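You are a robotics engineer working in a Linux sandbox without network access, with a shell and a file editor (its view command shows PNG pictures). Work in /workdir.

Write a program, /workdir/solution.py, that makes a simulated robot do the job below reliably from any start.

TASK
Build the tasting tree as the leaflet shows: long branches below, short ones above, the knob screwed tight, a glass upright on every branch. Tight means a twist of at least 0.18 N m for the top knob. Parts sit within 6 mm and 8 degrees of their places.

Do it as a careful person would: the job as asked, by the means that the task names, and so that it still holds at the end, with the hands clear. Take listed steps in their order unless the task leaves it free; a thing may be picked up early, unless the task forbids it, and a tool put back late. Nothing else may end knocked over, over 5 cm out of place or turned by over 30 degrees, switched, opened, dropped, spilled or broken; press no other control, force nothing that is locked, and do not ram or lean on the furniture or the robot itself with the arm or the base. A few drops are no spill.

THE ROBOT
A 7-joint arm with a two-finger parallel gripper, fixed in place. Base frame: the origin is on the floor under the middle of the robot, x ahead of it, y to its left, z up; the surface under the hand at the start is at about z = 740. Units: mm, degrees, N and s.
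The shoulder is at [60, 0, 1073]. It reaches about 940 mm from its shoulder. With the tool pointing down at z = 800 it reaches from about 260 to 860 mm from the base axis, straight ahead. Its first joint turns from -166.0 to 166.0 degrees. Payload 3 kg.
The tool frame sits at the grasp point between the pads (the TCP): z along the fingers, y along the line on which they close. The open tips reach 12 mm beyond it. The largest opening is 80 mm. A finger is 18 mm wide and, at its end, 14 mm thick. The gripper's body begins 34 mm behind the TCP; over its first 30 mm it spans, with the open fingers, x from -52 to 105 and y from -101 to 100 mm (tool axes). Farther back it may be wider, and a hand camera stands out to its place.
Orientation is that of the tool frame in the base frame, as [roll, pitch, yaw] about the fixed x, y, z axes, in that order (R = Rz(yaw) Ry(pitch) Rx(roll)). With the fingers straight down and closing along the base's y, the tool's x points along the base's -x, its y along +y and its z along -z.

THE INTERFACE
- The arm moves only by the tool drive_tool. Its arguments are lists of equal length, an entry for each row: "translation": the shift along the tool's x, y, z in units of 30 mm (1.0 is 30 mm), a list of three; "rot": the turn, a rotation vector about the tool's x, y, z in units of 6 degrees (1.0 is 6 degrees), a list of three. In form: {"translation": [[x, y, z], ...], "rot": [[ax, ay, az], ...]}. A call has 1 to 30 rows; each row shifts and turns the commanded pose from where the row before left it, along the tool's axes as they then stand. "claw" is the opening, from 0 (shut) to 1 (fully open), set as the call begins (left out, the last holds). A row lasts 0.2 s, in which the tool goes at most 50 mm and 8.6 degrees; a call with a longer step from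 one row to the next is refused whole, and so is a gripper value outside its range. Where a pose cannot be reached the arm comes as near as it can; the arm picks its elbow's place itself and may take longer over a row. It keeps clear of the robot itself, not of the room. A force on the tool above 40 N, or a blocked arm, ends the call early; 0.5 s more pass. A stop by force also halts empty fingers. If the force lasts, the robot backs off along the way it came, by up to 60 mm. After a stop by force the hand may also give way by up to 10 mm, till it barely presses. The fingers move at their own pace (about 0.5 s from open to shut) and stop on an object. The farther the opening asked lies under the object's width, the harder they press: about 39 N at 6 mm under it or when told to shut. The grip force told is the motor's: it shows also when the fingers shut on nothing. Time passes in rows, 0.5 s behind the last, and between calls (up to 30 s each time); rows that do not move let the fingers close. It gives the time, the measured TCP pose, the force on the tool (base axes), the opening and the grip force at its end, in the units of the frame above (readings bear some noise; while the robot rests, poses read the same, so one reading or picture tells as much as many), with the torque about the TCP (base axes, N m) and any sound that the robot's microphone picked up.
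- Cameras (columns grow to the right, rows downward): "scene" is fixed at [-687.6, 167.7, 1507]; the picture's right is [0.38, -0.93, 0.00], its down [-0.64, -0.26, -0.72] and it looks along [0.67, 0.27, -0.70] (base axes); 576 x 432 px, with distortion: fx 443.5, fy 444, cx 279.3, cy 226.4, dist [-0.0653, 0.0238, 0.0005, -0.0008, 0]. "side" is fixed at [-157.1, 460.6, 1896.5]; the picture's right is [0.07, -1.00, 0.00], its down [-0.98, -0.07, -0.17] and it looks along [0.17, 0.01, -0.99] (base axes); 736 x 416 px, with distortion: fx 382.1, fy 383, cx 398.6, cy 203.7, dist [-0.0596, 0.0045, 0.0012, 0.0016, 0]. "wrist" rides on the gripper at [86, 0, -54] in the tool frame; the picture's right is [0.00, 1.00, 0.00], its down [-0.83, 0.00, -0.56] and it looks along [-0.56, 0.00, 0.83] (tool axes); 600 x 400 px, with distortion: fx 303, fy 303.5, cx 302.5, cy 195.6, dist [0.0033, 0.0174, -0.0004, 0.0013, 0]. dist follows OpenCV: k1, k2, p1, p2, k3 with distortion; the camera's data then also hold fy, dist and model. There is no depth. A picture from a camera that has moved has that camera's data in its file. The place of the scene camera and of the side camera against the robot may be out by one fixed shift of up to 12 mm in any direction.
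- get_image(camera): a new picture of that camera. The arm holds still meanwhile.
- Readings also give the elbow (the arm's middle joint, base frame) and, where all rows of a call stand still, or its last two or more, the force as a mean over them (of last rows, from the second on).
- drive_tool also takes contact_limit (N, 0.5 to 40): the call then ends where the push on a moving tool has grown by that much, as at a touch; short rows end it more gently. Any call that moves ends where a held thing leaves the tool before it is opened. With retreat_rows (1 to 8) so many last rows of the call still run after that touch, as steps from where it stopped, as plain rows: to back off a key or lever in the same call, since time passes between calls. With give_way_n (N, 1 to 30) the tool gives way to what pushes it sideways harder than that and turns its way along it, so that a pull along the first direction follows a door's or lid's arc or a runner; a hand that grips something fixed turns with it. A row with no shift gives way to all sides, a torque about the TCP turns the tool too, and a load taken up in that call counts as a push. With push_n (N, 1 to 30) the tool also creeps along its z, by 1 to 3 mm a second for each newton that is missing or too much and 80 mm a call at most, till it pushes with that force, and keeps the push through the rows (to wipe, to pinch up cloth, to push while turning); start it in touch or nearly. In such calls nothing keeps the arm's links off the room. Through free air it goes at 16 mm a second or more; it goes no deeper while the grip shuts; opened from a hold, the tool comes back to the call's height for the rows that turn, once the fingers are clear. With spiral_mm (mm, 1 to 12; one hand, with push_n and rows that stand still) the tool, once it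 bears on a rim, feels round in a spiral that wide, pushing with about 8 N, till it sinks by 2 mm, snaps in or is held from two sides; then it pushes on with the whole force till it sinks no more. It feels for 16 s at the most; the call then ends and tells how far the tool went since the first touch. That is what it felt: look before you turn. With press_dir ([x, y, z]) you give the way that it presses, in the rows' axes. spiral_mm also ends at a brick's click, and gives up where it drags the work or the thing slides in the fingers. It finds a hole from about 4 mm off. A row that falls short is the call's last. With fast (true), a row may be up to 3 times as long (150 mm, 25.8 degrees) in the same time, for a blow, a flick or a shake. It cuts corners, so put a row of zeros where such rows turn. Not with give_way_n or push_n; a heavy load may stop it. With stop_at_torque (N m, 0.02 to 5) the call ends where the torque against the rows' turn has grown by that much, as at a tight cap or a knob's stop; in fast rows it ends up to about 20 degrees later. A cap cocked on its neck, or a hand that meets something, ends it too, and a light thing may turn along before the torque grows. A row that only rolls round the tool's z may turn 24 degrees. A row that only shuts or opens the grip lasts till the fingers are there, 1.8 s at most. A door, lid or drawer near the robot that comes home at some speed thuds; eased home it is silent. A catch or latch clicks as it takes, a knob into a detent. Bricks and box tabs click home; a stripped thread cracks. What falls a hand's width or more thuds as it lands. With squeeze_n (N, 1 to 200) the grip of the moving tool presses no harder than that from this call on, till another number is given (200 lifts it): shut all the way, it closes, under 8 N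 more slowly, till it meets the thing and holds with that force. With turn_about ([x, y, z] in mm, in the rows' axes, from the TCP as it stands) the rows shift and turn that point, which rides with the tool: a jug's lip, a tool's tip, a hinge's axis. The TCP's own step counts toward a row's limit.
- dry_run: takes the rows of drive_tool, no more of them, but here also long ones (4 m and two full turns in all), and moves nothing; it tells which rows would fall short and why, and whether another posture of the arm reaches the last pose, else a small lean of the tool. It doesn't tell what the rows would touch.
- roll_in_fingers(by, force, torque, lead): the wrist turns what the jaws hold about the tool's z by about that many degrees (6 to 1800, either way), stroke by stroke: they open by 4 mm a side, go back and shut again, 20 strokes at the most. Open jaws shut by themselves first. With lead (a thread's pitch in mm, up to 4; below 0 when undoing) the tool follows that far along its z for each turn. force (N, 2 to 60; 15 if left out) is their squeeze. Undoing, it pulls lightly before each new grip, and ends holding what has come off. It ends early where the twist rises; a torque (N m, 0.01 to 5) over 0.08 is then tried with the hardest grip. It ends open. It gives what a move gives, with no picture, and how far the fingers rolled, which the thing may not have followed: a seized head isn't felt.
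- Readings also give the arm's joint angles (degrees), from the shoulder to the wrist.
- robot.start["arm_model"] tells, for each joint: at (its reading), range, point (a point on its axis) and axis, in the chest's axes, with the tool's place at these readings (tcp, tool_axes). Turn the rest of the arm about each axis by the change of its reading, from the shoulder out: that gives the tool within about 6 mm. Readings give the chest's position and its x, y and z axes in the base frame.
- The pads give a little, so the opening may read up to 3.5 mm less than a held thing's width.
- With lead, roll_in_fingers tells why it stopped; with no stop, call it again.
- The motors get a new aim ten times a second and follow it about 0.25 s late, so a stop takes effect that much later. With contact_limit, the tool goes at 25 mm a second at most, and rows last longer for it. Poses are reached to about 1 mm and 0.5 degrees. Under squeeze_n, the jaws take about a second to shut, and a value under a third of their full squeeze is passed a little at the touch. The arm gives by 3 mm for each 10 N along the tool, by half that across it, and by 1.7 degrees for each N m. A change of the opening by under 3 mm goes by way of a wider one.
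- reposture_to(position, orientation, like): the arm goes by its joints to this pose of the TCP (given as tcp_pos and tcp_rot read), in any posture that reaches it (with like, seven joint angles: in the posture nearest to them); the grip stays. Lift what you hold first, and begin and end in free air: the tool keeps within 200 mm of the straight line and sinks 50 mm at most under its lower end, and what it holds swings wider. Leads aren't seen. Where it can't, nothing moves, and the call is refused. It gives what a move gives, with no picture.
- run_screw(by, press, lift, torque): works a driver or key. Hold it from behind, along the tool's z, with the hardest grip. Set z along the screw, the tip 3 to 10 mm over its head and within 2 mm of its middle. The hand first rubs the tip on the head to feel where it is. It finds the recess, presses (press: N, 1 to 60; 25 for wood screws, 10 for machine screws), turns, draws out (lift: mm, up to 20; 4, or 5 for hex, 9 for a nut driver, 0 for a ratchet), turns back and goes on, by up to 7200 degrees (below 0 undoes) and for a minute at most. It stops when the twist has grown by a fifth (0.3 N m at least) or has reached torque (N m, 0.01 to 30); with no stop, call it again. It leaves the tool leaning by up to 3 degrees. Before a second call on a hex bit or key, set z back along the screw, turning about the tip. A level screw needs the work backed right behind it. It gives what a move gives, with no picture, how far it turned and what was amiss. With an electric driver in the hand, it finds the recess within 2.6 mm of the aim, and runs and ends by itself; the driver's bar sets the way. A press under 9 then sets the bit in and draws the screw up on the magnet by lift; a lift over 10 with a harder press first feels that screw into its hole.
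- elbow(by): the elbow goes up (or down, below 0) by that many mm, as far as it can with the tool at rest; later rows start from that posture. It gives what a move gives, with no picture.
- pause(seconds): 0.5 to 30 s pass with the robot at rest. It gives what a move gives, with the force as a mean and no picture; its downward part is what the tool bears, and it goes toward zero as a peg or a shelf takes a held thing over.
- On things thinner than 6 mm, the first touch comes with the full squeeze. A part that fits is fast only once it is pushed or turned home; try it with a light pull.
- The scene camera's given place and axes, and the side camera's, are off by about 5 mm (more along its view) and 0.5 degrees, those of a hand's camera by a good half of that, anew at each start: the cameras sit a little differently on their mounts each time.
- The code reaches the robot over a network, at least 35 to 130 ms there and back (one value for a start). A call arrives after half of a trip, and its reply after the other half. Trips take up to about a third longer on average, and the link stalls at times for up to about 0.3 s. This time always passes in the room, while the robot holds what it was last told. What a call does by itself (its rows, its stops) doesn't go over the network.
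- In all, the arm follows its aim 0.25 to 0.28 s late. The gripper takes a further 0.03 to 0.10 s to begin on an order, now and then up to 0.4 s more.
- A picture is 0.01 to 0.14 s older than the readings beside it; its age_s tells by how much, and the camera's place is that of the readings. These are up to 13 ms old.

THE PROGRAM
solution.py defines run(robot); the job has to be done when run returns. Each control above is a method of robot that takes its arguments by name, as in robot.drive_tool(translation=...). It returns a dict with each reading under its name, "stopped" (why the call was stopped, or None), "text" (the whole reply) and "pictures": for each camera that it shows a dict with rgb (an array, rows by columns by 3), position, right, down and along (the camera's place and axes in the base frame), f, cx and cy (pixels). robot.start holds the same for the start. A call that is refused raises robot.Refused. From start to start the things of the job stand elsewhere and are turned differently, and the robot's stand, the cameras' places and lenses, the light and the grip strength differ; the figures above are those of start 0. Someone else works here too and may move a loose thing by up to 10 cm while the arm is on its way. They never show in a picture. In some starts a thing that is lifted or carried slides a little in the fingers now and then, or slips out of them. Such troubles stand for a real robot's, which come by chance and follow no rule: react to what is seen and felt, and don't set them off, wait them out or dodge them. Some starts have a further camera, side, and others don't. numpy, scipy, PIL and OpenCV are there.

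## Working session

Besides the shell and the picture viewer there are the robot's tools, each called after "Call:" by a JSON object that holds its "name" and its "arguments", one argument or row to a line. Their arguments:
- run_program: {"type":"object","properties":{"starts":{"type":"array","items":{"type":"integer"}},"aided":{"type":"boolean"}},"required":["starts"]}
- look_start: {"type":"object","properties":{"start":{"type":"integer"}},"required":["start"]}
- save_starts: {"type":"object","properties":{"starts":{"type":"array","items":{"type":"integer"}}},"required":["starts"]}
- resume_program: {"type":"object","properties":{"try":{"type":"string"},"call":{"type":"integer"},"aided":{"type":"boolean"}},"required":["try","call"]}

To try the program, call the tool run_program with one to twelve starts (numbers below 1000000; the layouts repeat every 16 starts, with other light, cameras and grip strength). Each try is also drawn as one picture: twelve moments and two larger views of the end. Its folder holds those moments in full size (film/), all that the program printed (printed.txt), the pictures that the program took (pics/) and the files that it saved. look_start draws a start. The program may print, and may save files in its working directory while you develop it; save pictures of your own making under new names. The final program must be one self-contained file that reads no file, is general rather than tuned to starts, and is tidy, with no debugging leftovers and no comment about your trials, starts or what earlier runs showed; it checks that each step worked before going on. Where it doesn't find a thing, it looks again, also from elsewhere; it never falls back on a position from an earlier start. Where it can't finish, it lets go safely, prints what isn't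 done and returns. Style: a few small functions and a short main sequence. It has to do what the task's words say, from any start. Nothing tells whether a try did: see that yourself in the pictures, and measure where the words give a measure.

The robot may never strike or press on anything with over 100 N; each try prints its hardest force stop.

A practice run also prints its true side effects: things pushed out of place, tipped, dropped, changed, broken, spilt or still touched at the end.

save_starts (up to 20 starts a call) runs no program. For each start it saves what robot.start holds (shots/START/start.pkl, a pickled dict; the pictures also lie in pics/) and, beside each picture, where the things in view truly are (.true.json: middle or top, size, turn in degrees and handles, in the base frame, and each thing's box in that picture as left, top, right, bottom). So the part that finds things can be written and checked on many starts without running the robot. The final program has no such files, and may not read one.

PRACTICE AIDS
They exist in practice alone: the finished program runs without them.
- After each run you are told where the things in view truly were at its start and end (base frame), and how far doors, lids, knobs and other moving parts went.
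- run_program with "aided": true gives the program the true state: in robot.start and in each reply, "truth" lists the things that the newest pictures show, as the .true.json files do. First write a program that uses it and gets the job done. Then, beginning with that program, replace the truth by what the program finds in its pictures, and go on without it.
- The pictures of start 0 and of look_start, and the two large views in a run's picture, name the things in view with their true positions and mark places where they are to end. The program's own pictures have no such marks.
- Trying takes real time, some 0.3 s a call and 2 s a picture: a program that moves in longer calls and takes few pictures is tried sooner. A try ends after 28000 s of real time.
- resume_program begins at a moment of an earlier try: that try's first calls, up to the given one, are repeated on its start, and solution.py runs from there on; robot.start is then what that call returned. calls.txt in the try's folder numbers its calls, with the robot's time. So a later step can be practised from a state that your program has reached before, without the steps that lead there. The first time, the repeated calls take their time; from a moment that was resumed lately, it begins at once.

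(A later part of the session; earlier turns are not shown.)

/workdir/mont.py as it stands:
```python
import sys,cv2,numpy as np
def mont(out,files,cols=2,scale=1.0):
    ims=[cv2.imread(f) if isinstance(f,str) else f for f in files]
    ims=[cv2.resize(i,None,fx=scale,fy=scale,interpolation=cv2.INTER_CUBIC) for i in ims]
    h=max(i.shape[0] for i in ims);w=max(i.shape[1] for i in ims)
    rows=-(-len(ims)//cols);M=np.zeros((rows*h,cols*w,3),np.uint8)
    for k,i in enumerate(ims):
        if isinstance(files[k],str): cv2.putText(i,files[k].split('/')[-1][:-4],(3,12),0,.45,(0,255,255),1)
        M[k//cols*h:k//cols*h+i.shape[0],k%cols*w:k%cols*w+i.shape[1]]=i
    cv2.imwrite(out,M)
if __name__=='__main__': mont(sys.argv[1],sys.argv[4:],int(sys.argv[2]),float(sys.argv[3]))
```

```bash
cd /workdir; cat src/h_main.py; cat src/g_steps.py
```

```text
# ---------------------------------------------------------------- the job

MOST_SETBACKS = 10


def make_way(cell, part, seats, grips):
    """Parks a loose part that is in the way of bringing this one to some seats; tells whether one was moved."""
    plan = make_plan(cell, part, seats, grips, [])
    return bool(plan) and any(park(cell, other, (part.at, seats[plan.index][:3, 3]))
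                              for other in blockers(part, plan, seats[plan.index], cell.others(part)))


def clear_away(cell, part):
    """Parks a part, and before it what is in the way of that; tells whether it was moved."""
    while not park(cell, part):
        if not any(make_way(cell, part, seats, grips) for seats, grips in parkings(cell, part)):
            return False
    return True


def recover(cell, part):
    """Brings a stray part nearer to standing upright on a free spot; tells whether there was a way to do that."""
    if not on_edge(part) and clear_away(cell, part):
        return True
    stroke = find_stroke(cell, part, cell.others(part))
    if stroke:
        spot = (tip if on_edge(part) else drag)(cell, part, stroke)
        cell.loose.remove(part)
        if not cell.examine(spot):
            raise Trouble("the %s did not stay where it was left" % part.kind)
        return True
    stroke = find_stroke(cell, part, [])
    return bool(stroke) and any(park(cell, other, [part.at, stroke[-1][:3, 3]]) for other in cell.others(part)
                                if hinders(other, part, stroke))


def advance(cell):
    """Puts the next part on the tree, or else clears the way for it."""
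    places = cell.due()
    kind = places[0].kind
    seats = [raised(cell.tree.pose @ place.seat, HANDLING[kind].stop) for place in places]
    parts = sorted((part for part in cell.loose if part.kind == kind), key=lambda p: distance(p.pose, cell.tree.pose))
    urgent = [part for part in parts if len(parts) > 1 and crowded_out(cell, part, as_last=True)]
    if any(clear_away(cell, part) for part in urgent[1:]):
        return
    for part in sorted(parts, key=lambda part: part not in urgent):
        plan = make_plan(cell, part, seats, mounting_grips(part), cell.others(part))
        if plan:
            mount(cell, part, places[plan.index], plan)
        if plan or part in urgent and clear_away(cell, part):
            return
    if not any(make_way(cell, part, seats, mounting_grips(part)) or clear_away(cell, part) for part in parts):
        raise Impasse("found no %s that can be brought to the tree" % kind)


def clear_hand(cell):
    """Puts back what is still in the hand, opens it, and lifts it clear."""
    arm = cell.arm
    if cell.held and arm.holds_something():
        set_down(cell, cell.origin)
    cell.held = None
    arm.rest(3, claw=min(arm.opening + 10, 80) / 80)
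    arm.follow(legs(cell.climb(arm.aim, cell.level())))


def recover_all(cell):
    for _ in range(6):
        if not any(recover(cell, part) for part in list(cell.loose)
                   if part.fallen or cell.places(True) and crowded_out(cell, part)):
            return


def make_room(cell):
    """Moves what the tree would grow over, or the foot if the tree has no room."""
    for part in list(cell.loose):
        if not part.fallen and crowded_out(cell, part):
            clear_away(cell, part)
    stuck = [part for part in cell.loose if crowded_out(cell, part) and not can_grip(cell, part, cell.tree.pose)]
    if not cell.places(True) and (stuck or hemmed_in(cell, cell.tree.pose)):
        way = way_to_room(cell, stuck)
        if way is not None:
            shift_foot(cell, way)
            make_room(cell)


def build(cell):
    """Looks at everything afresh, does the steps that are left, and inspects the tree."""
    clear_hand(cell)
    cell.unwind()
    cell.survey()
    cell.doubted = None
    print([p.kind[0] for p in cell.loose])  #dev
    recover_all(cell)
    make_room(cell)
    while cell.due():
        save(cell)  #dev
        knob = next((place for place in cell.places(True) if place.kind == "knob"), None)
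        if knob and not cell.tight:
            tighten(cell, knob)
        else:
            advance(cell)
    cell.inspect()
    if cell.due():
        raise Trouble("a glass is no longer in its place")
    cell.arm.follow(legs(cell.climb(cell.arm.aim, cell.top() + 150)))


def give_up(cell):
    try:
        clear_hand(cell)
    except (Trouble, cell.robot.Refused) as trouble:
        print("The hand could not be cleared: %s." % trouble)
    left = collections.Counter(place.kind for place in cell.places(False))
    notes = ["%d x %s not in place" % (count, kind) for kind, count in left.items()]
    print("Not done: %s." % ("; ".join(notes + ["the knob is not tight"] * (not cell.tight)) or "the last inspection"))


def run(robot):
    robot = devlog.Rec(robot)  #dev
    cell, setbacks = Cell(robot), collections.Counter()
    while max(setbacks.values(), default=0) < MOST_SETBACKS:
        try:
            build(cell)
            print("The tree is built, with the knob tight and a glass on every branch.")
            return
        except (Trouble, robot.Refused) as trouble:
            print("Setback: %s." % trouble)
            setbacks[len(cell.places(True))] += 3 if isinstance(trouble, Impasse) else 1
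    give_up(cell)
# ---------------------------------------------------------------- handling parts

PITCH, TWIST, ROLL_FROM = 1.25, 0.26, 150.0


def check_hold(arm, kind):
    if abs(arm.opening - HANDLING[kind].width) > 4.5:
        raise Trouble("the %s is not between the fingers" % kind)


def check_grip(cell, view):
    """Takes the held part's pose in the fingers from a picture; it may have slid or swung there."""
    kind, rated = cell.held.kind, []
    check_hold(cell.arm, kind)
    shape = Shape([Placed(SHAPES[kind], inverse(cell.grip))])
    slides = mesh(12, 1.0, np.array([[0, 0, 1.0], view.hand[:3, 0] / 2])) - [0, 0, 9]
    for swings in ([], [0], range(-36, 37, 3)):
        held = Part(kind, view.hand, shape)
        if swings:
            scan(held, [view], [], slides, [shift(ry=angle) for angle in swings])
        fit(held, [view], play=(3, 0.5, 3, 0.5, 4, 1), reaches=(8, 6, 4, 3, 2))
        score = support(held, [view])[0]
        moved = distance(held.pose, view.hand) + np.linalg.norm(turn_of(inverse(view.hand) @ held.pose))
        rated.append((score - 0.003 * moved - 0.015 * bool(swings), score, held.pose @ inverse(cell.grip)))
        print("   hyp", len(swings), round(score, 2), round(moved, 1))  #dev
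        if rated[0][1] > 0.6:
            break
    _, score, pose = max(rated, key=lambda rating: rating[0])
    trace("inhand", cell.held, Part(kind, pose), [view], [])  #dev
    if score < 0.35:
        raise Trouble("the %s is not seen in the fingers" % kind)
    cell.held.pose, cell.grip = pose, inverse(pose) @ view.hand


def align(arm, goal):
    """Steps up to a pose till the hand stands there well."""
    for _ in range(3):
        if not arm.move(goal, 4.0, still=2, contact_limit=6):
            raise Trouble("the hand met something")
        if np.linalg.norm((arm.pose - goal)[:2, 3]) < 0.9:
            return


def reach_for(cell, part, grip, opening=None):
    """Brings the open fingers round a part, after a look at it from close by; gives the hand's goal."""
    arm = cell.arm
    if not cell.travel(backed(part.pose @ grip, HOVER), claw=(opening or opening_for(part)) / 80):
        raise Trouble("the %s is out of reach" % part.kind)
    views = [cell.look()]
    if not cell.refit(part, views) or part.kind in DISH_AT and is_other_length(part, views, cell.besides(part)):
        raise Trouble("the %s is not where it was" % part.kind)
    goal = part.pose @ grip
    if not arm.follow(glide(arm.aim, backed(goal, 35), 5.0, ease=False)
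                      + glide(backed(goal, 35), goal, 5.0, ease=False) + [goal], contact_limit=4):
        raise Trouble("the hand met something on its way to the %s" % part.kind)
    return goal


def pick(cell, part, plan):
    arm = cell.arm
    cell.doubted, part.pose = part, plan.pick
    goal = reach_for(cell, part, plan.grip)
    arm.shut(GENTLE_SQUEEZE if part.kind == "glass" else FULL_SQUEEZE)
    tell(cell, "shut", goal)  #dev
    check_hold(arm, part.kind)
    cell.loose.remove(part)
    cell.held, cell.grip, cell.origin = part, inverse(part.pose) @ arm.pose, goal
    cell.grip[:3, 3] -= cell.grip[:3, 1] * (cell.grip[:3, 1] @ (cell.grip - plan.grip)[:3, 3])
    if not arm.move(raised(arm.aim, 20), 5.0, contact_limit=8):
        cell.held = None
        raise Trouble("the %s did not come up" % part.kind)
    cell.doubted = None
    check_hold(arm, part.kind)


def back_off(arm):
    arm.follow(glide(arm.aim, backed(arm.aim, 20), 5.0, ease=False)
               + glide(backed(arm.aim, 20), backed(arm.aim, HOVER), 15.0))


def release(cell):
    cell.arm.rest(4, claw=HANDLING[cell.held.kind].opening / 80)
    cell.held = None
    back_off(cell.arm)


def set_down(cell, goal):
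    """Stands the held part on the table, where the hand's pose for that is about known."""
    arm = cell.arm
    if not cell.travel(raised(goal, 85)):
        raise Trouble("the place for the %s is out of reach" % cell.held.kind)
    if arm.move(raised(goal, 8), 5.0, contact_limit=4):
        arm.move(raised(goal, -8), 1.5, contact_limit=3)
    tell(cell, "set down", goal)  #dev
    release(cell)


def move_to(cell, part, seat, plan):
    print("Moving a %s to a free spot." % part.kind)
    pick(cell, part, plan)
    if part.fallen:
        check_grip(cell, cell.look_from(raised(seat @ cell.grip, 85)))
    set_down(cell, seat @ cell.grip)
    part.pose, part.fallen, part.parked = seat, tilt_of(seat) > 45, part.parked + 1
    cell.loose.append(part)
    if not cell.refit(part, [cell.look()]):
        raise Trouble("the %s did not stay where it was put" % part.kind)


def park(cell, part, away_from=()):
    """Puts a loose part on a free spot of the table; tells whether there was a way to do that."""
    for seats, grips in parkings(cell, part, away_from):
        plan = make_plan(cell, part, seats, grips, cell.others(part))
        if plan:
            move_to(cell, part, seats[plan.index] @ plan.turn, plan)
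            return True
    return False


def creep_along(arm, hands):
    """Moves the hand slowly through some poses, or till it meets resistance."""
    arm.follow([pose for a, b in zip([arm.aim] + hands, hands) for pose in glide(a, b, 5.0, ease=False)],
               contact_limit=8)


def tip(cell, part, stroke):
    """Tips a part from its edge onto its base; gives the spot where it should lie."""
    print("Tipping a %s over." % part.kind)
    if not cell.travel(backed(stroke[0], HOVER), claw=0.0):
        raise Trouble("the %s is out of reach" % part.kind)
    creep_along(cell.arm, stroke)
    tell(cell, "tipped", stroke[-1])  #dev
    back_off(cell.arm)
    return part.middle - 15 * part.pose[:3, 2]


def drag(cell, part, stroke):
    """Draws a part along, just off the table; gives the spot where it should lie."""
    print("Drawing a %s out." % part.kind)
    arm, cell.doubted = cell.arm, part
    try:
        start = reach_for(cell, part, inverse(part.pose) @ stroke[0], 80)
        arm.shut(GENTLE_SQUEEZE / 2)
        tell(cell, "pinched", start)  #dev
        creep_along(arm, [shift(*(hand - stroke[0])[:3, 3]) @ start for hand in stroke])
        tell(cell, "nudged", stroke[-1])  #dev
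        return part.middle + (arm.pose - start)[:3, 3]
    finally:
        arm.rest(4, claw=1.0)
        back_off(arm)


def shift_foot(cell, way):
    """Carries the bare foot by its rod, just off the table."""
    arm, foot, grip = cell.arm, cell.tree, HANDLING["foot"].grips[0]
    options = ranked(Room(cell.besides(foot), "foot"), "foot", [foot.pose], grip)
    if not options:
        raise Trouble("the foot cannot be gripped")
    print("Moving the foot to where the tree has room.")
    start = reach_for(cell, foot, options[0][2] @ grip)
    arm.shut()
    check_hold(arm, "foot")
    end = shift(*way) @ start
    if arm.follow(glide(start, raised(start, 12), 2.0) + [shift(*way * t) @ raised(start, 12)
                                                          for t in np.linspace(0, 1, 20)]):
        tell(cell, "carried", end)  #dev
        arm.move(raised(end, -5), 1.5, contact_limit=12)
    tell(cell, "foot down", end)  #dev
    arm.rest(4, claw=HANDLING["foot"].opening / 80)
    back_off(arm)
    foot.pose = shift(*way) @ foot.pose
    cell.inspect()


def look_at_tree(cell, hand):
    """From beside the pose, where the held part hides little, checks the grip and the tree's place."""
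    room = Room([cell.leaflet])
    sides = [within_reach(at_height(hand, cell.level()) @ shift(y=side)) for side in (-125, 125)]
    view = cell.look_from(min(sides, key=lambda side: room.cost(side) + distance(side, cell.arm.aim) / 100))
    check_grip(cell, view)
    known = cell.tree.pose
    if not cell.refit(cell.tree, [view], 8.0):
        raise Trouble("the tree is not where it was")
    if distance(cell.tree.pose, known) < 2 and abs(turn_of(inverse(known) @ cell.tree.pose)[2]) < 1.5:
        cell.tree.pose = known


def way_left(cell, seat):
    """How far the held part has yet to go down."""
    return (cell.arm.pose @ inverse(cell.grip) - seat)[2, 3] - HANDLING[cell.held.kind].stop


def press_down(cell, seat, limit):
    """Sets the held part upright where it is, and presses it down, giving way to the sides."""
    arm, kind = cell.arm, cell.held.kind
    upright = seat @ shift(ry=-0.7 * (kind in DISH_AT))
    upright[:3, 3] = (arm.aim @ inverse(cell.grip))[:3, 3]
    end = at_height(upright, seat[2, 3] + HANDLING[kind].stop - 4)
    poses = glide(upright @ cell.grip, end @ cell.grip, HANDLING[kind].creep, ease=False)
    arm.follow(poses + poses[-1:], give_way_n=1, contact_limit=limit)
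    tell(cell, "pushed", seat @ cell.grip)  #dev
    check_hold(arm, kind)


def push_home(cell, seat):
    """Pushes the held part down, feeling for the hole where it gets no farther; tells whether it is home."""
    arm, way = cell.arm, HANDLING[cell.held.kind]
    height, spirals = np.inf, 0 if cell.held.kind == "glass" else 2
    for limit in (4, 6, 6, 6, 6, 6):
        press_down(cell, seat, limit)
        stuck = way_left(cell, seat) > height - 6
        if way_left(cell, seat) < (min(4.5, (way.entry - way.stop) / 2) if stuck else 2.2):
            return True
        if stuck and not spirals:
            return False
        if stuck:
            spirals -= 1
            arm.rest(5, 1.0, push_n=4, spiral_mm=4, press_dir=(-arm.aim[2, :3]).tolist())
            tell(cell, "spiral", seat @ cell.grip)  #dev
        height = way_left(cell, seat)
        if np.linalg.norm((arm.pose @ inverse(cell.grip) - seat)[:2, 3]) > 7:
            return False
        if height < 2.2:
            return True
    return False


def has_room(cell, seat):
    """Whether the hand, as it now holds the part, can bring it all the way to its seat."""
    kind = cell.held.kind
    return Room([cell.leaflet, cell.tree], kind).gap(raised(seat @ cell.grip, HANDLING[kind].stop)) > 0


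def insert(cell, seat):
    """Pushes the held part home; a branch may swing in the fingers and jam, so it is looked at and pushed on."""
    for _ in range(3):
        if not push_home(cell, seat):
            return False
        if cell.held.kind not in DISH_AT:
            return True
        check_grip(cell, cell.look())
        print("  way left %.1f" % way_left(cell, seat))  #dev
        if way_left(cell, seat) < 3.8:
            return True
        if way_left(cell, seat) > 12 or not has_room(cell, seat):
            return False
    return False


def lower(cell, seat):
    """Brings the held part down on its seat, or else up again; tells whether it is home."""
    arm, kind = cell.arm, cell.held.kind
    entry = HANDLING[kind].entry
    if not has_room(cell, seat):
        raise Trouble("the %s has moved too far in the fingers" % kind)
    if not cell.travel(raised(seat @ cell.grip, max(cell.level() - (seat @ cell.grip)[2, 3], entry + 8))):
        raise Trouble("the place of the %s is out of reach" % kind)
    if not arm.move(raised(seat @ cell.grip, entry + 8), 5.0, contact_limit=5):
        raise Trouble("the %s met something over the tree" % kind)
    view = cell.look()
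    check_grip(cell, view)
    print("  tree under the hand %.2f/%d" % support(cell.tree, [view], [cell.held]))  #dev
    if support(cell.tree, [view], [cell.held])[0] < 0.25:
        raise Trouble("the tree is not under the hand")
    align(arm, raised(seat @ cell.grip, entry + 4))
    if insert(cell, seat):
        return True
    arm.move(raised(arm.aim, seat[2, 3] + entry + 8 - (arm.aim @ inverse(cell.grip))[2, 3]), 3.0)
    return False


def mount(cell, part, place, plan):
    """Fetches a part, puts it in its place on the tree, and checks that it sits there."""
    pick(cell, part, plan)
    for _ in range(3):
        look_at_tree(cell, cell.tree.pose @ place.seat @ plan.turn @ cell.grip)
        if lower(cell, cell.tree.pose @ place.seat @ plan.turn):
            release(cell)
            if not cell.check(place, [cell.look()]):
                raise Trouble("the %s does not sit in its place" % part.kind)
            return
    raise Trouble("the %s would not go in" % part.kind)


def takes_twist(arm):
    """Whether the knob, turned slowly in the hardest grip, stands up to the twist that counts as tight."""
    arm.shut(trust=1.0)
    check_hold(arm, "knob")
    start = arm.pose  #dev
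    print("  torque", arm.reply["torque"])  #dev
    arm.follow([arm.aim @ shift(rz=0.4 * row) for row in range(1, 31)], stop_at_torque=TWIST)
    print("  twist", arm.reply["torque"], arm.reply["stopped"], six(inverse(start) @ arm.pose), arm.reply["text"][-200:])  #dev
    return "torque" in (arm.reply["stopped"] or "")


def roll_tight(cell):
    """Starts the gripped knob on its thread, and rolls it down; tells whether it has become tight."""
    arm = cell.arm
    arm.follow([arm.aim @ shift(rz=min(7.5 * row, 60)) for row in range(1, 11)], 1.0, push_n=4, stop_at_torque=0.1)
    for _ in range(6):
        tell(cell, "roll", cell.tree.pose)  #dev
        arm.note(cell.robot.roll_in_fingers(by=1080, force=15, lead=PITCH, torque=TWIST))
        tell(cell, "roll end", cell.tree.pose)  #dev
        why = arm.reply["stopped"]
        if why and "twist" not in why:
            return False
        if why and takes_twist(arm):
            return True
    return False


def tighten(cell, place):
    """Screws down the knob that stands on the stud, and checks that it has gone down."""
    arm, seat = cell.arm, raised(cell.tree.pose @ place.seat, KNOB_TRAVEL)
    goal = hand_at((seat @ HANDLING["knob"].grips[0])[:3, 3], azimuth(seat) + ROLL_FROM)
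    cell.unwind(ROLL_FROM)
    if not cell.travel(backed(goal, 40), claw=0.6):
        raise Trouble("the knob on the tree is out of reach")
    if not cell.check(place, [cell.look()]):
        raise Trouble("the knob is not on the stud")
    align(arm, goal)
    arm.shut()
    check_hold(arm, "knob")
    cell.tight = roll_tight(cell)
    tell(cell, "rolled", cell.tree.pose)  #dev
    arm.rest(4, 1.0, claw=0.55)
    back_off(arm)
    if not (cell.check(place, [cell.look()]) and cell.tight):
        raise Trouble("the knob is not screwed down tight")
```

```bash
cd /workdir; python mont.py v/a052.png 4 0.7 $(for d in runs/052_*; do ls $d/pics/*wrist.png | tail -1; done); ls -d runs/052_*; cat runs/052_start840103/printed.txt; tail -60 runs/052_start840103/calls.txt | cut -c1-200; ls runs/052_start840103/pics | tail -20
```

```text
runs/052_start120001
runs/052_start1337
runs/052_start240018
runs/052_start2714
runs/052_start360035
runs/052_start44011
runs/052_start480052
runs/052_start55004
runs/052_start600069
runs/052_start720086
runs/052_start840103
runs/052_start960120
Moving a glass to a free spot.
Setback: a move was stopped: stopped in row 7: the held thing left the tool; the commanded pose is now the measured one.
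Setback: a move was stopped: stopped in row 9: the held thing left the tool; the commanded pose is now the measured one.
Setback: the tree is not where it was.
Setback: the place for the short branch is out of reach.
Setback: the place for the short branch is out of reach.
Setback: the place for the short branch is out of reach.
Setback: the place for the short branch is out of reach.
Setback: the place for the short branch is out of reach.
Setback: the place for the short branch is out of reach.
Setback: the place for the short branch is out of reach.
Setback: the place for the short branch is out of reach.
The hand could not be cleared: the place for the short branch is out of reach.
Not done: 1 x short branch not in place; 8 x glass not in place.
287 731.0 s drive_tool
288 732.6 s drive_tool
289 734.0 s drive_tool
290 734.9 s drive_tool
291 739.2 s drive_tool
292 739.3 s get_image
293 741.6 s drive_tool
294 741.7 s get_image
295 744.0 s drive_tool
296 744.1 s get_image
297 746.4 s drive_tool
298 746.5 s get_image
299 751.2 s drive_tool
300 754.8 s drive_tool
301 754.9 s get_image
302 758.6 s drive_tool
303 758.7 s get_image
304 762.6 s drive_tool
305 762.7 s get_image
306 766.4 s drive_tool
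307 766.5 s get_image
308 771.6 s dry_run
309 771.7 s dry_run
310 777.0 s drive_tool
311 782.0 s drive_tool
312 782.1 s get_image
313 785.8 s drive_tool
314 787.4 s drive_tool
315 788.9 s drive_tool
316 790.1 s drive_tool
317 790.9 s drive_tool
318 791.8 s drive_tool
319 791.9 s get_image
320 793.6 s drive_tool
321 794.5 s drive_tool
322 795.3 s drive_tool
323 796.9 s drive_tool
324 797.7 s drive_tool
325 798.6 s drive_tool
326 800.2 s drive_tool
327 801.0 s drive_tool
328 801.8 s drive_tool
329 803.4 s drive_tool
330 804.2 s drive_tool
331 805.1 s drive_tool
332 806.7 s drive_tool
333 807.5 s drive_tool
334 808.3 s drive_tool
335 810.0 s drive_tool
336 810.8 s drive_tool
337 811.6 s drive_tool
338 813.2 s drive_tool
339 814.0 s drive_tool
340 814.9 s drive_tool
341 816.5 s drive_tool
342 817.3 s drive_tool
343 818.1 s drive_tool
344 819.7 s drive_tool
345 820.5 s drive_tool
346 821.4 s drive_tool
335_wrist.json
335_wrist.png
337_wrist.json
337_wrist.png
339_wrist.json
339_wrist.png
341_wrist.json
341_wrist.png
345_wrist.json
345_wrist.png
347_wrist.json
347_wrist.png
349_wrist.json
349_wrist.png
351_wrist.json
351_wrist.png
356_wrist.json
356_wrist.png
364_wrist.json
364_wrist.png
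```

View /workdir/v/a052.png

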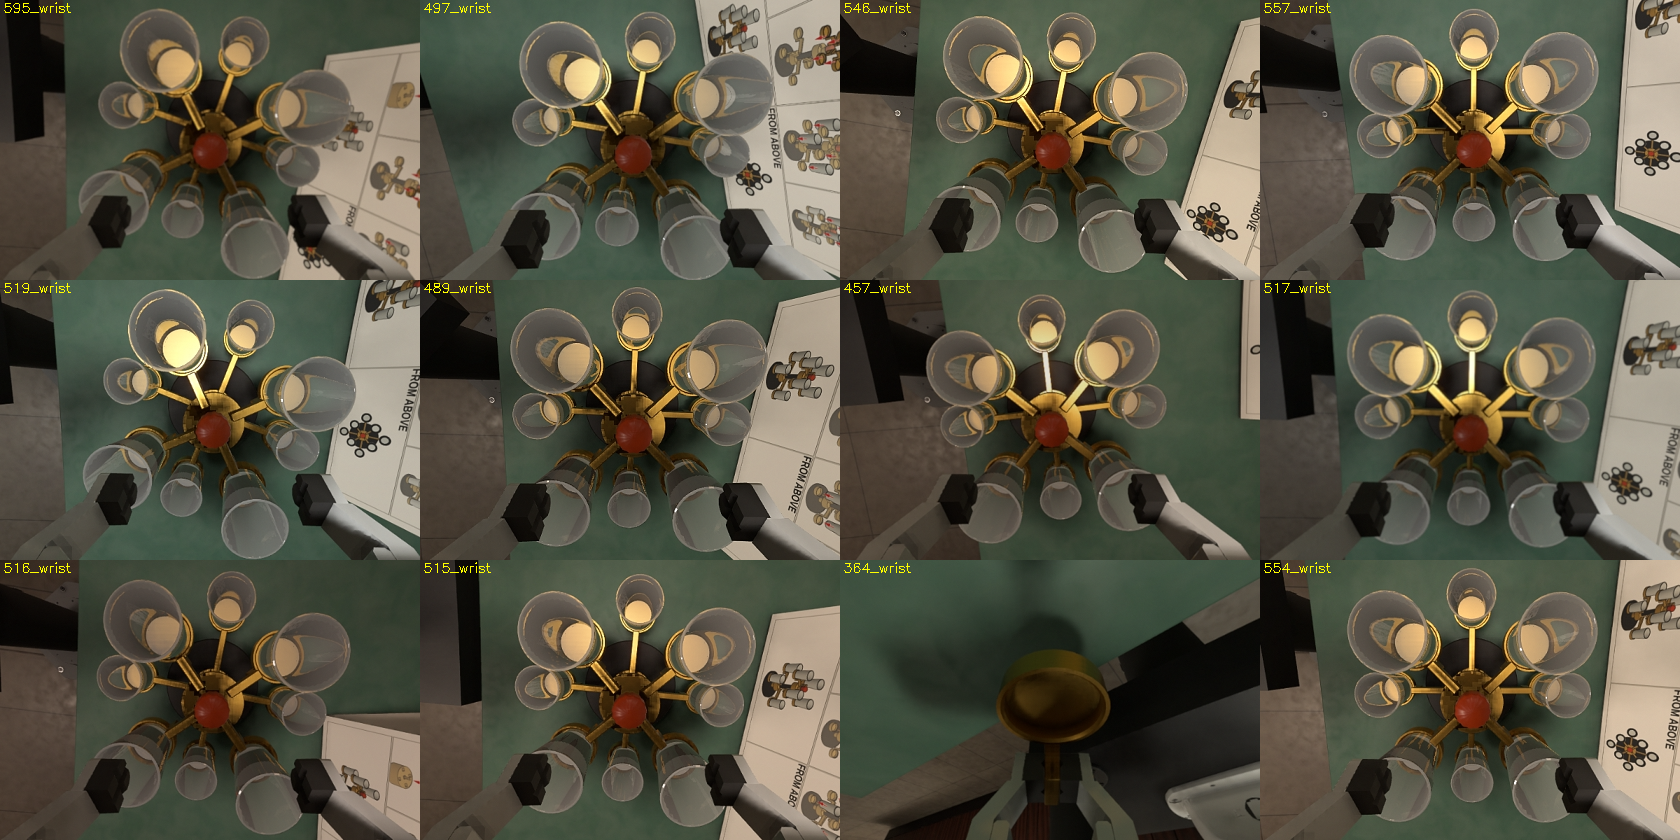

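View /workdir/runs/052_start840103/pics/364_wrist.png

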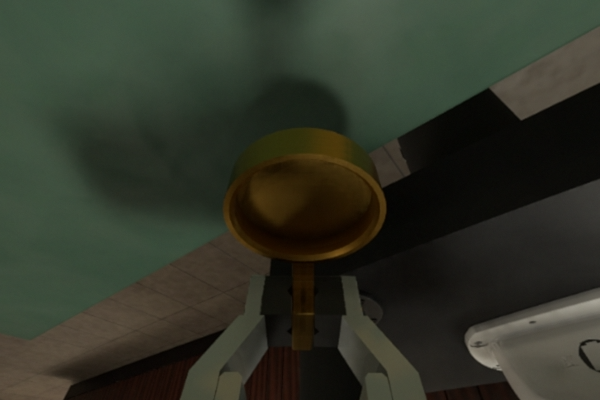

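```bash
cd /workdir; cat src/c_arm.py src/e_cell.py
```

```text
# ---------------------------------------------------------------- the arm

GENTLE_SQUEEZE, FULL_SQUEEZE = 20, 200


def rows_between(poses):
    steps = [inverse(a) @ b for a, b in zip(poses, poses[1:])]
    return {"translation": [(step[:3, 3] / 30).tolist() for step in steps],
            "rot": [(turn_of(step) / 6).tolist() for step in steps]}


def in_rows(poses):
    """The poses after the first, with more between them wherever a step is too long for a row."""
    rows = []
    for a, b in zip(poses, poses[1:]):
        step = np.r_[(inverse(a) @ b)[:3, 3], turn_of(inverse(a) @ b)]
        count = 1 + int(max(np.linalg.norm(step[:3]) / 49, np.linalg.norm(step[3:]) / 8.5))
        rows += [a @ shift(*step * k / count) for k in range(1, count + 1)]
    return rows


def heading_of(hand):
    return bearing(hand[:3, 1]) - 90


def azimuth(pose):
    return bearing(pose[:2, 3] - SHOULDER)


def radius_of(pose):
    return np.linalg.norm(pose[:2, 3] - SHOULDER)


def wrist_turn(hand):
    """The hand's heading against the direction from the shoulder, in the range that the wrist has there."""
    return wrap(heading_of(hand) - azimuth(hand), np.interp(azimuth(hand), (88, 110), (-134, -120)))


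def glide(start, end, step, wrist=0.0, ease=True):
    """Poses on an arc round the shoulder, the wrist turning by about `wrist`."""
    swing = wrap(azimuth(end) - azimuth(start))
    spin = swing + wrist + wrap(heading_of(end) - heading_of(start) - swing - wrist)
    tip = turn_of(inverse(start) @ shift(rz=-spin) @ end)
    radii, heights = np.array([radius_of(start), radius_of(end)]), np.array([start[2, 3], end[2, 3]])
    length = np.linalg.norm([np.radians(swing) * radii.max(), np.ptp(radii), np.ptp(heights)])
    pace = np.ones(int(np.ceil(max(length / step, np.hypot(spin, np.linalg.norm(tip)) / 7.5, 1))))
    if ease and len(pace) > 1:
        pace = np.r_[0.3, 0.7, pace[1:], 0.7, 0.3]
    poses = []
    for t in np.cumsum(pace) / pace.sum():
        pose = shift(rz=spin * t) @ start @ shift(0, 0, 0, *tip * t)
        pose[:3, 3] = apply(shift(*SHOULDER, rz=azimuth(start) + swing * t),
                            [radii @ [1 - t, t], 0, heights @ [1 - t, t]])
        poses.append(pose)
    return poses


class Arm:
    """Moves the hand to poses, keeping an estimate of the pose that the motors aim at."""

    def __init__(self, robot):
        self.robot = robot
        self.reply = robot.start
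        self.aim = self.pose

    @property
    def pose(self):
        pose = shift(*self.reply["tcp_pos"])
        pose[:3, :3] = Rotation.from_euler("xyz", self.reply["tcp_rot"], degrees=True).as_matrix()
        return pose

    @property
    def opening(self):
        return self.reply["gripper_width"]

    @property
    def force(self):
        return np.array(self.reply.get("mean force", self.reply["wrist_force"]), float)

    @property
    def wrist(self):
        """The wrist's turn as it stands, which may lie a little outside its usual range."""
        return wrap(wrist_turn(self.aim), -self.reply["joint angles"][6] - 180)

    def note(self, reply, trust=1.0):
        """Takes in a reply; `trust` is how far the aim's estimate follows the measured pose."""
        self.reply = reply
        error = inverse(self.aim) @ self.pose
        if reply["stopped"] or np.linalg.norm(error[:3, 3]) > 8:
            trust = 1.0
        self.aim = self.aim @ shift(*trust * error[:3, 3], *trust * turn_of(error))

    def follow(self, poses, trust=0.6, **options):
        """Runs through the poses; tells whether the hand got to the last without a stop."""
        while poses:
            poses = in_rows([self.aim] + poses)
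            count = -(-len(poses) // ((len(poses) + 29) // 30))
            part, poses = poses[:count], poses[count:]
            reply = self.robot.drive_tool(**rows_between([self.aim] + part), **options)
            self.aim = part[-1]
            self.note(reply, trust)
            if reply["stopped"] or distance(self.pose, part[-1]) > 12:
                return False
        return True

    def move(self, goal, step=40.0, still=0, **options):
        return self.follow(glide(self.aim, goal, step, ease=step > 10) + [goal] * still, **options)

    def rest(self, rows=3, trust=0.0, **options):
        return self.follow([self.aim] * rows, trust, **options)

    def shut(self, squeeze=FULL_SQUEEZE, trust=0.0):
        """Closes the fingers; from wide open they close gently, and only then press hard."""
        for force in sorted({GENTLE_SQUEEZE if self.opening > 40 else squeeze, squeeze}):
            self.rest(4, trust, claw=0.0, squeeze_n=force)

    def holds_something(self):
        """Whether the fingers, told to shut, come to rest before they meet."""
        for _ in range(4):
            before = self.opening
            if self.rest(5) and abs(self.opening - before) < 0.5:
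                break
        return self.opening > 0.7

    def straighten(self, goal):
        """Goes by the joints to a pose in free air, in the posture that has the elbow on top."""
        angles = Rotation.from_matrix(goal[:3, :3]).as_euler("xyz", degrees=True).tolist()
        joints = [float(azimuth(goal)), 0, 0, 120, 0, 60, -float(wrist_turn(goal))]
        try:
            self.note(self.robot.reposture_to(position=goal[:3, 3].tolist(), orientation=angles, like=joints))
        except self.robot.Refused as reason:
            print("The arm keeps its posture: %s." % reason)

    def can_pass(self, goals):
        """Whether the arm reaches these poses one after the other."""
        poses, turn = [self.aim], self.wrist
        for goal in goals:
            way = glide(poses[-1], goal, 40.0, wrist_turn(goal) - turn, ease=False)
            poses, turn = poses + way[::-1][::6][::-1], wrist_turn(goal)
        return "would fall short" not in self.robot.dry_run(**rows_between(poses))
# ---------------------------------------------------------------- the work place

SWEEPS = ((495, 0, -17), (600, 60, -25), (420, 170, -34))
SEATED = (1, 1, 1, 0.3, 1, 1)
KNOB_TRAVEL = 5.5


def legs(corners):
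    return [pose for a, b in zip(corners, corners[1:]) for pose in glide(a, b, 30.0)]


class Cell:
    """The arm, and what is known of the things round it."""

    def __init__(self, robot):
        self.robot, self.arm = robot, Arm(robot)
        self.drift, self.mount, self.calibrated = np.eye(4), np.eye(4), False
        self.steps, self.tight = leaflet_steps(), False
        self.leaflet, self.tree, self.loose, self.table, self.doubted = None, None, [], None, None
        self.held, self.grip, self.origin, self.unreached = None, None, None, []

    def places(self, filled):
        return [place for step in self.steps for place in step if (place.pose is not None) == filled]

    def due(self):
        """The empty places of the first step that is not done."""
        return next(filter(None, ([place for place in step if place.pose is None] for step in self.steps)), [])

    def missing(self):
        return (collections.Counter(place.kind for place in self.places(False))
                - collections.Counter(part.kind for part in self.loose))

    def others(self, part):
        return [other for other in self.loose if other is not part]

    def besides(self, *parts):
        return [part for part in [self.leaflet, self.tree, self.held] + self.loose if part and part not in parts]

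    def fill(self, place, pose):
        place.pose = pose
        self.tree.shape = tree_shape([(place.kind, place.pose) for place in self.places(True)])

    # ------------------------------------------------------------ moving about

    def top(self):
        return self.tree.cloud[:, 2].max() if self.tree else TABLE_Z + 250

    def level(self):
        """The height of the hand at which it, and what it holds, pass over the tree."""
        return self.top() + 25 + (self.grip[2, 3] if self.held else 15)

    def clears(self, hands, parts):
        """Whether the hand at these poses, and what it holds, keep well off the parts."""
        if self.leaflet is None:
            return True
        room = Room([part for part in parts if part])
        return all(room.gap(hand) > 10 and (
            not self.held or room.gap_round(self.held.kind, hand @ inverse(self.grip)) > 10) for hand in hands)

    def climb(self, hand, level):
        """Poses from the hand's up to a level: straight up, or partly aside where the reach ends."""
        if level < hand[2, 3] + 2:
            return [hand]
        top = at_height(hand, level)
        aside = [raised(hand, max(LOW_TOP - hand[2, 3], 2)), within_reach(top)]
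        if distance(aside[1], top) > 10 and level > LOW_TOP + 20 and self.clears(legs(aside), [self.tree]):
            return [hand] + aside
        return [hand, top]

    def way_to(self, goal, turn):
        """Up, across where the leaflet lets the hand pass, and down; the wrist ends at the turn given."""
        step = HANDLING[self.held.kind].pace if self.held else 45.0
        for level in self.level() + np.arange(0, 200, 20):
            up, down = (self.climb(pose, level) for pose in (self.arm.aim, goal))
            *across, end = glide(up[-1], down[-1], step, turn - self.arm.wrist)
            across = [within_reach(hand) for hand in across] + [end]
            if self.clears(across, [self.leaflet]):
                break
        return legs(up) + across + legs(down[::-1])

    def go(self, goal, turn, **options):
        self.arm.follow(self.way_to(goal, turn), **options)
        if self.arm.reply["stopped"]:
            raise Trouble("a move was stopped: %s" % self.arm.reply["stopped"])
        return distance(self.arm.pose, goal) < 8 and np.linalg.norm(turn_of(inverse(goal) @ self.arm.pose)) < 3

    def unwind(self, turn=45.0):
        """Brings the arm back to its plain posture, high over the table, if it has wandered from that."""
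        if abs(self.arm.reply["joint angles"][2]) > 35:
            angle = min(azimuth(self.arm.aim), 100)
            rest = hand_at(apply(shift(*SHOULDER, rz=angle), [520, 0, TABLE_Z + 350]), angle + turn)
            if not self.go(rest, turn):
                self.arm.follow(legs(self.climb(self.arm.aim, rest[2, 3])))
            before = np.round(self.arm.reply["joint angles"]), self.arm.reply["clock"]  #dev
            self.arm.straighten(rest)
            print("  unwind", *before, np.round(self.arm.reply["joint angles"]), self.arm.reply["clock"])  #dev

    def travel(self, goal, **options):
        """Goes to a pose over the top of things, in another posture if need be; tells whether the hand got there."""
        usual = wrist_turn(goal)
        if self.go(goal, usual, **options):
            return True
        for turn in [usual] + [other for other in (usual - 360, usual + 360) if -150 < other < 240]:
            print("  fell short", round(usual), round(turn), self.arm.reply["joint angles"])  #dev
            self.unwind(np.clip(turn, -90, 180))
            if self.go(goal, turn, **options):
                return True
        self.unreached.append(goal)
        return False

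    def can_pass(self, goals):
        """Whether the arm reaches some poses, none of which lies over or under one that it has failed to reach."""
        return not any(distance(at_height(missed, goal[2, 3]), goal) < 15
                       and np.linalg.norm(turn_of(inverse(missed) @ goal)) < 6
                       for missed in self.unreached for goal in goals) and self.arm.can_pass(goals)

    # ------------------------------------------------------------ looking

    def look(self):
        view = View(self.robot.get_image(camera="wrist")["pictures"]["wrist"], self.arm.pose, self.arm.opening)
        view.camera = self.drift @ view.stated @ self.mount
        if self.held:
            self.held.pose = view.hand @ inverse(self.grip)
        return view

    def look_from(self, hand, **options):
        """A picture from a pose, or from as near it as the reach, the tree and the leaflet allow."""
        for _ in range(20):
            if self.clears([within_reach(hand)], [self.leaflet, self.tree]):
                break
            hand = hand @ shift(*-15 * CAMERA_LOOKS)
        self.travel(within_reach(hand), **options)
        return self.look()

    def look_round(self, point):
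        """Close pictures of a point from four sides."""
        outward = bearing(point[:2] - SHOULDER)
        return [self.look_from(looking_at(point, outward + heading, lean, 250), claw=1.0)
                for heading, lean in ((170, 0), (90, -25), (0, 0), (-80, -25))]

    def overview(self, radius, turn, lean):
        """Pictures from high above, along the table as far as it is seen to go."""
        fixed = [View(picture) for name, picture in self.robot.start["pictures"].items() if name != "wrist"]
        angles, views = list(np.arange(-40.0, 111, 25)), []
        while True:
            top = table_top(fixed + views, 25.0)[:, :2] - SHOULDER
            spans = bearing(top[np.hypot(*top.T) < 750].T)
            over = [angle for angle in angles if spans.min() + 5 < angle < spans.max() - 5]
            if not over:
                return views
            now = azimuth(self.arm.pose)
            angle = min(over if views else (over[0], over[-1]), key=lambda angle: abs(angle - now))
            angles.remove(angle)
            point = apply(shift(*SHOULDER, rz=angle), [radius, 0, TABLE_Z + 445])
            views.append(self.look_from(hand_at(point, angle + turn, lean), claw=1.0))

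    # ------------------------------------------------------------ taking stock

    def refit(self, part, views, span=6.0, play=ON_TABLE):
        """Takes a part's pose from pictures, if they show it near where it was."""
        trial, others = part.copy(), self.besides(part)
        turns = yaws(range(-12, 13, 3), DISH_AT[part.kind]) if part.kind in DISH_AT and span > 4 else yaws([0, -4, 4])
        scan(trial, views, others, mesh(span, 1.0), yaws([0]) if part.kind in ROUND or part.fallen else turns)
        if not part.fallen:
            fit(trial, views, others, play)
        trace("refit", part, trial, views, others)  #dev
        if support(trial, views, others)[0] < SEEN:
            return False
        part.pose = trial.pose
        return True

    def check(self, place, views):
        """Records, and tells, whether the pictures show a part sitting in a place."""
        self.fill(place, None)
        seat = raised(self.tree.pose @ place.seat, 0.6 * KNOB_TRAVEL * (place.kind == "knob" and not self.tight))
        part = Part(place.kind, seat)
        if self.refit(part, views, 3.0, SEATED) and distance(part.pose, seat) < 4.5 and tilt_of(part.pose) < 5:
            self.fill(place, inverse(self.tree.pose) @ part.pose if place.kind in DISH_AT else place.seat)
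        return place.pose is not None

    def calibrate(self, views):
        """Finds how the camera sits on the hand, from pictures of the bare foot from four sides."""
        equations = np.vstack([np.hstack([np.eye(3), -view.hand[:3, :3]]) for view in views] + [np.eye(6)[2:3]])
        offsets = np.concatenate([view.hand[:3, 3] - view.stated[:3, 3] for view in views] + [[0]])
        drift, foot = shift(*np.linalg.lstsq(equations, offsets, rcond=None)[0][:3]), self.tree.copy()
        for view in views:
            view.camera = drift @ view.stated
        scan(foot, views, [], mesh(9, 1.5), yaws([0]))
        fit(foot, views, play=(5, 5, 3, 0, 0, 5), reaches=(8, 6, 4, 3, 2, 1.5, 1.5), mount_play=(3, 3, 5, .5, .5, .5))
        trace("calibrate", self.tree, foot, views, [])  #dev
        if min(support(foot, [view])[0] for view in views) < 0.55:
            raise Trouble("the foot did not stay in its place")
        self.drift, self.mount = drift, inverse(drift @ views[0].stated) @ views[0].camera
        self.tree.pose, self.calibrated = foot.pose, True

    def inspect(self):
        """Takes the tree's pose from close pictures, and checks its glasses and the places that are due."""
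        views = self.look_round(np.r_[self.tree.at[:2], self.top() - 105])
        if not self.calibrated:
            self.calibrate(views)
        elif not self.refit(self.tree, views):
            raise Trouble("the tree did not stay in its place")
        for place in itertools.chain(*self.steps):
            if place in self.due() or place.kind == "glass" and place.pose is not None:
                self.check(place, views)
        return views

    def find_tree(self, views, grid):
        """Tells whether the pictures show the foot, in its old place or anywhere else."""
        if self.places(True) and self.refit(self.tree, views):
            return True
        found = find_foot(self.tree or Part("foot", np.eye(4)), views, grid, [self.leaflet])
        if found and self.calibrated:
            found.pose[2, 3] = self.tree.at[2]
        self.tree = found or self.tree
        return found is not None

    def examine(self, spot):
        """Looks closely at a spot; takes note of a missing part that lies there, and tells whether one does."""
        views = self.look_round(spot)
        others = [other for other in self.besides() if other is self.leaflet or np.linalg.norm(other.at - spot) < 280]
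        kinds = set(self.missing()) | (set(DISH_AT) if set(DISH_AT) & set(self.missing()) else set())
        part = find_fallen(sorted(kinds), spot, self.tree.at[2], views, others)
        part and trace("fallen", Part(part.kind, shift(*spot)), part, views, others)  #dev
        if part and is_new(part, views, others):
            self.loose.append(part)
        return part in self.loose

    def search_fallen(self, views):
        """Examines what stands out from the table and the tree, as long as parts are missing."""
        near = self.tree.at + mesh(150, 6.0)
        points = np.vstack([table_top(views, 6.0) + [0, 0, z] for z in (10, 22)]
                           + [near + [0, 0, z] for z in range(34, 210, 12)])
        spots = red_spots(views, points, self.besides()) if "knob" in self.missing() else []
        for spot in spots + strange_spots(views, points, self.table, self.besides()):
            if self.missing():
                self.examine(spot)

    def survey(self):
        """Finds the leaflet, the tree and the loose parts, from other sides too if some are missing."""
        seen, close, self.loose = [], [], []
        for sweep in SWEEPS:
            views = self.overview(*sweep)
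            seen += views
            self.leaflet, self.table, grid = find_leaflet(seen), table_top(seen, 20.0), table_top(seen, 3.0)
            if not close and self.find_tree(views, grid):
                close = self.inspect()
                for view in seen:
                    view.camera = self.drift @ view.stated @ self.mount
            if close:
                grid[:, 2] = self.table[:, 2] = self.tree.at[2]
                self.loose += [part for part in find_parts(self.missing(), views, grid, self.besides())
                               if not (self.doubted and np.linalg.norm(part.middle - self.doubted.middle) < 20)]
                if self.missing() and sweep != SWEEPS[0]:
                    self.search_fallen(seen + close)
                if not self.missing():
                    return
        if not close:
            raise Trouble("the foot was not found")
```

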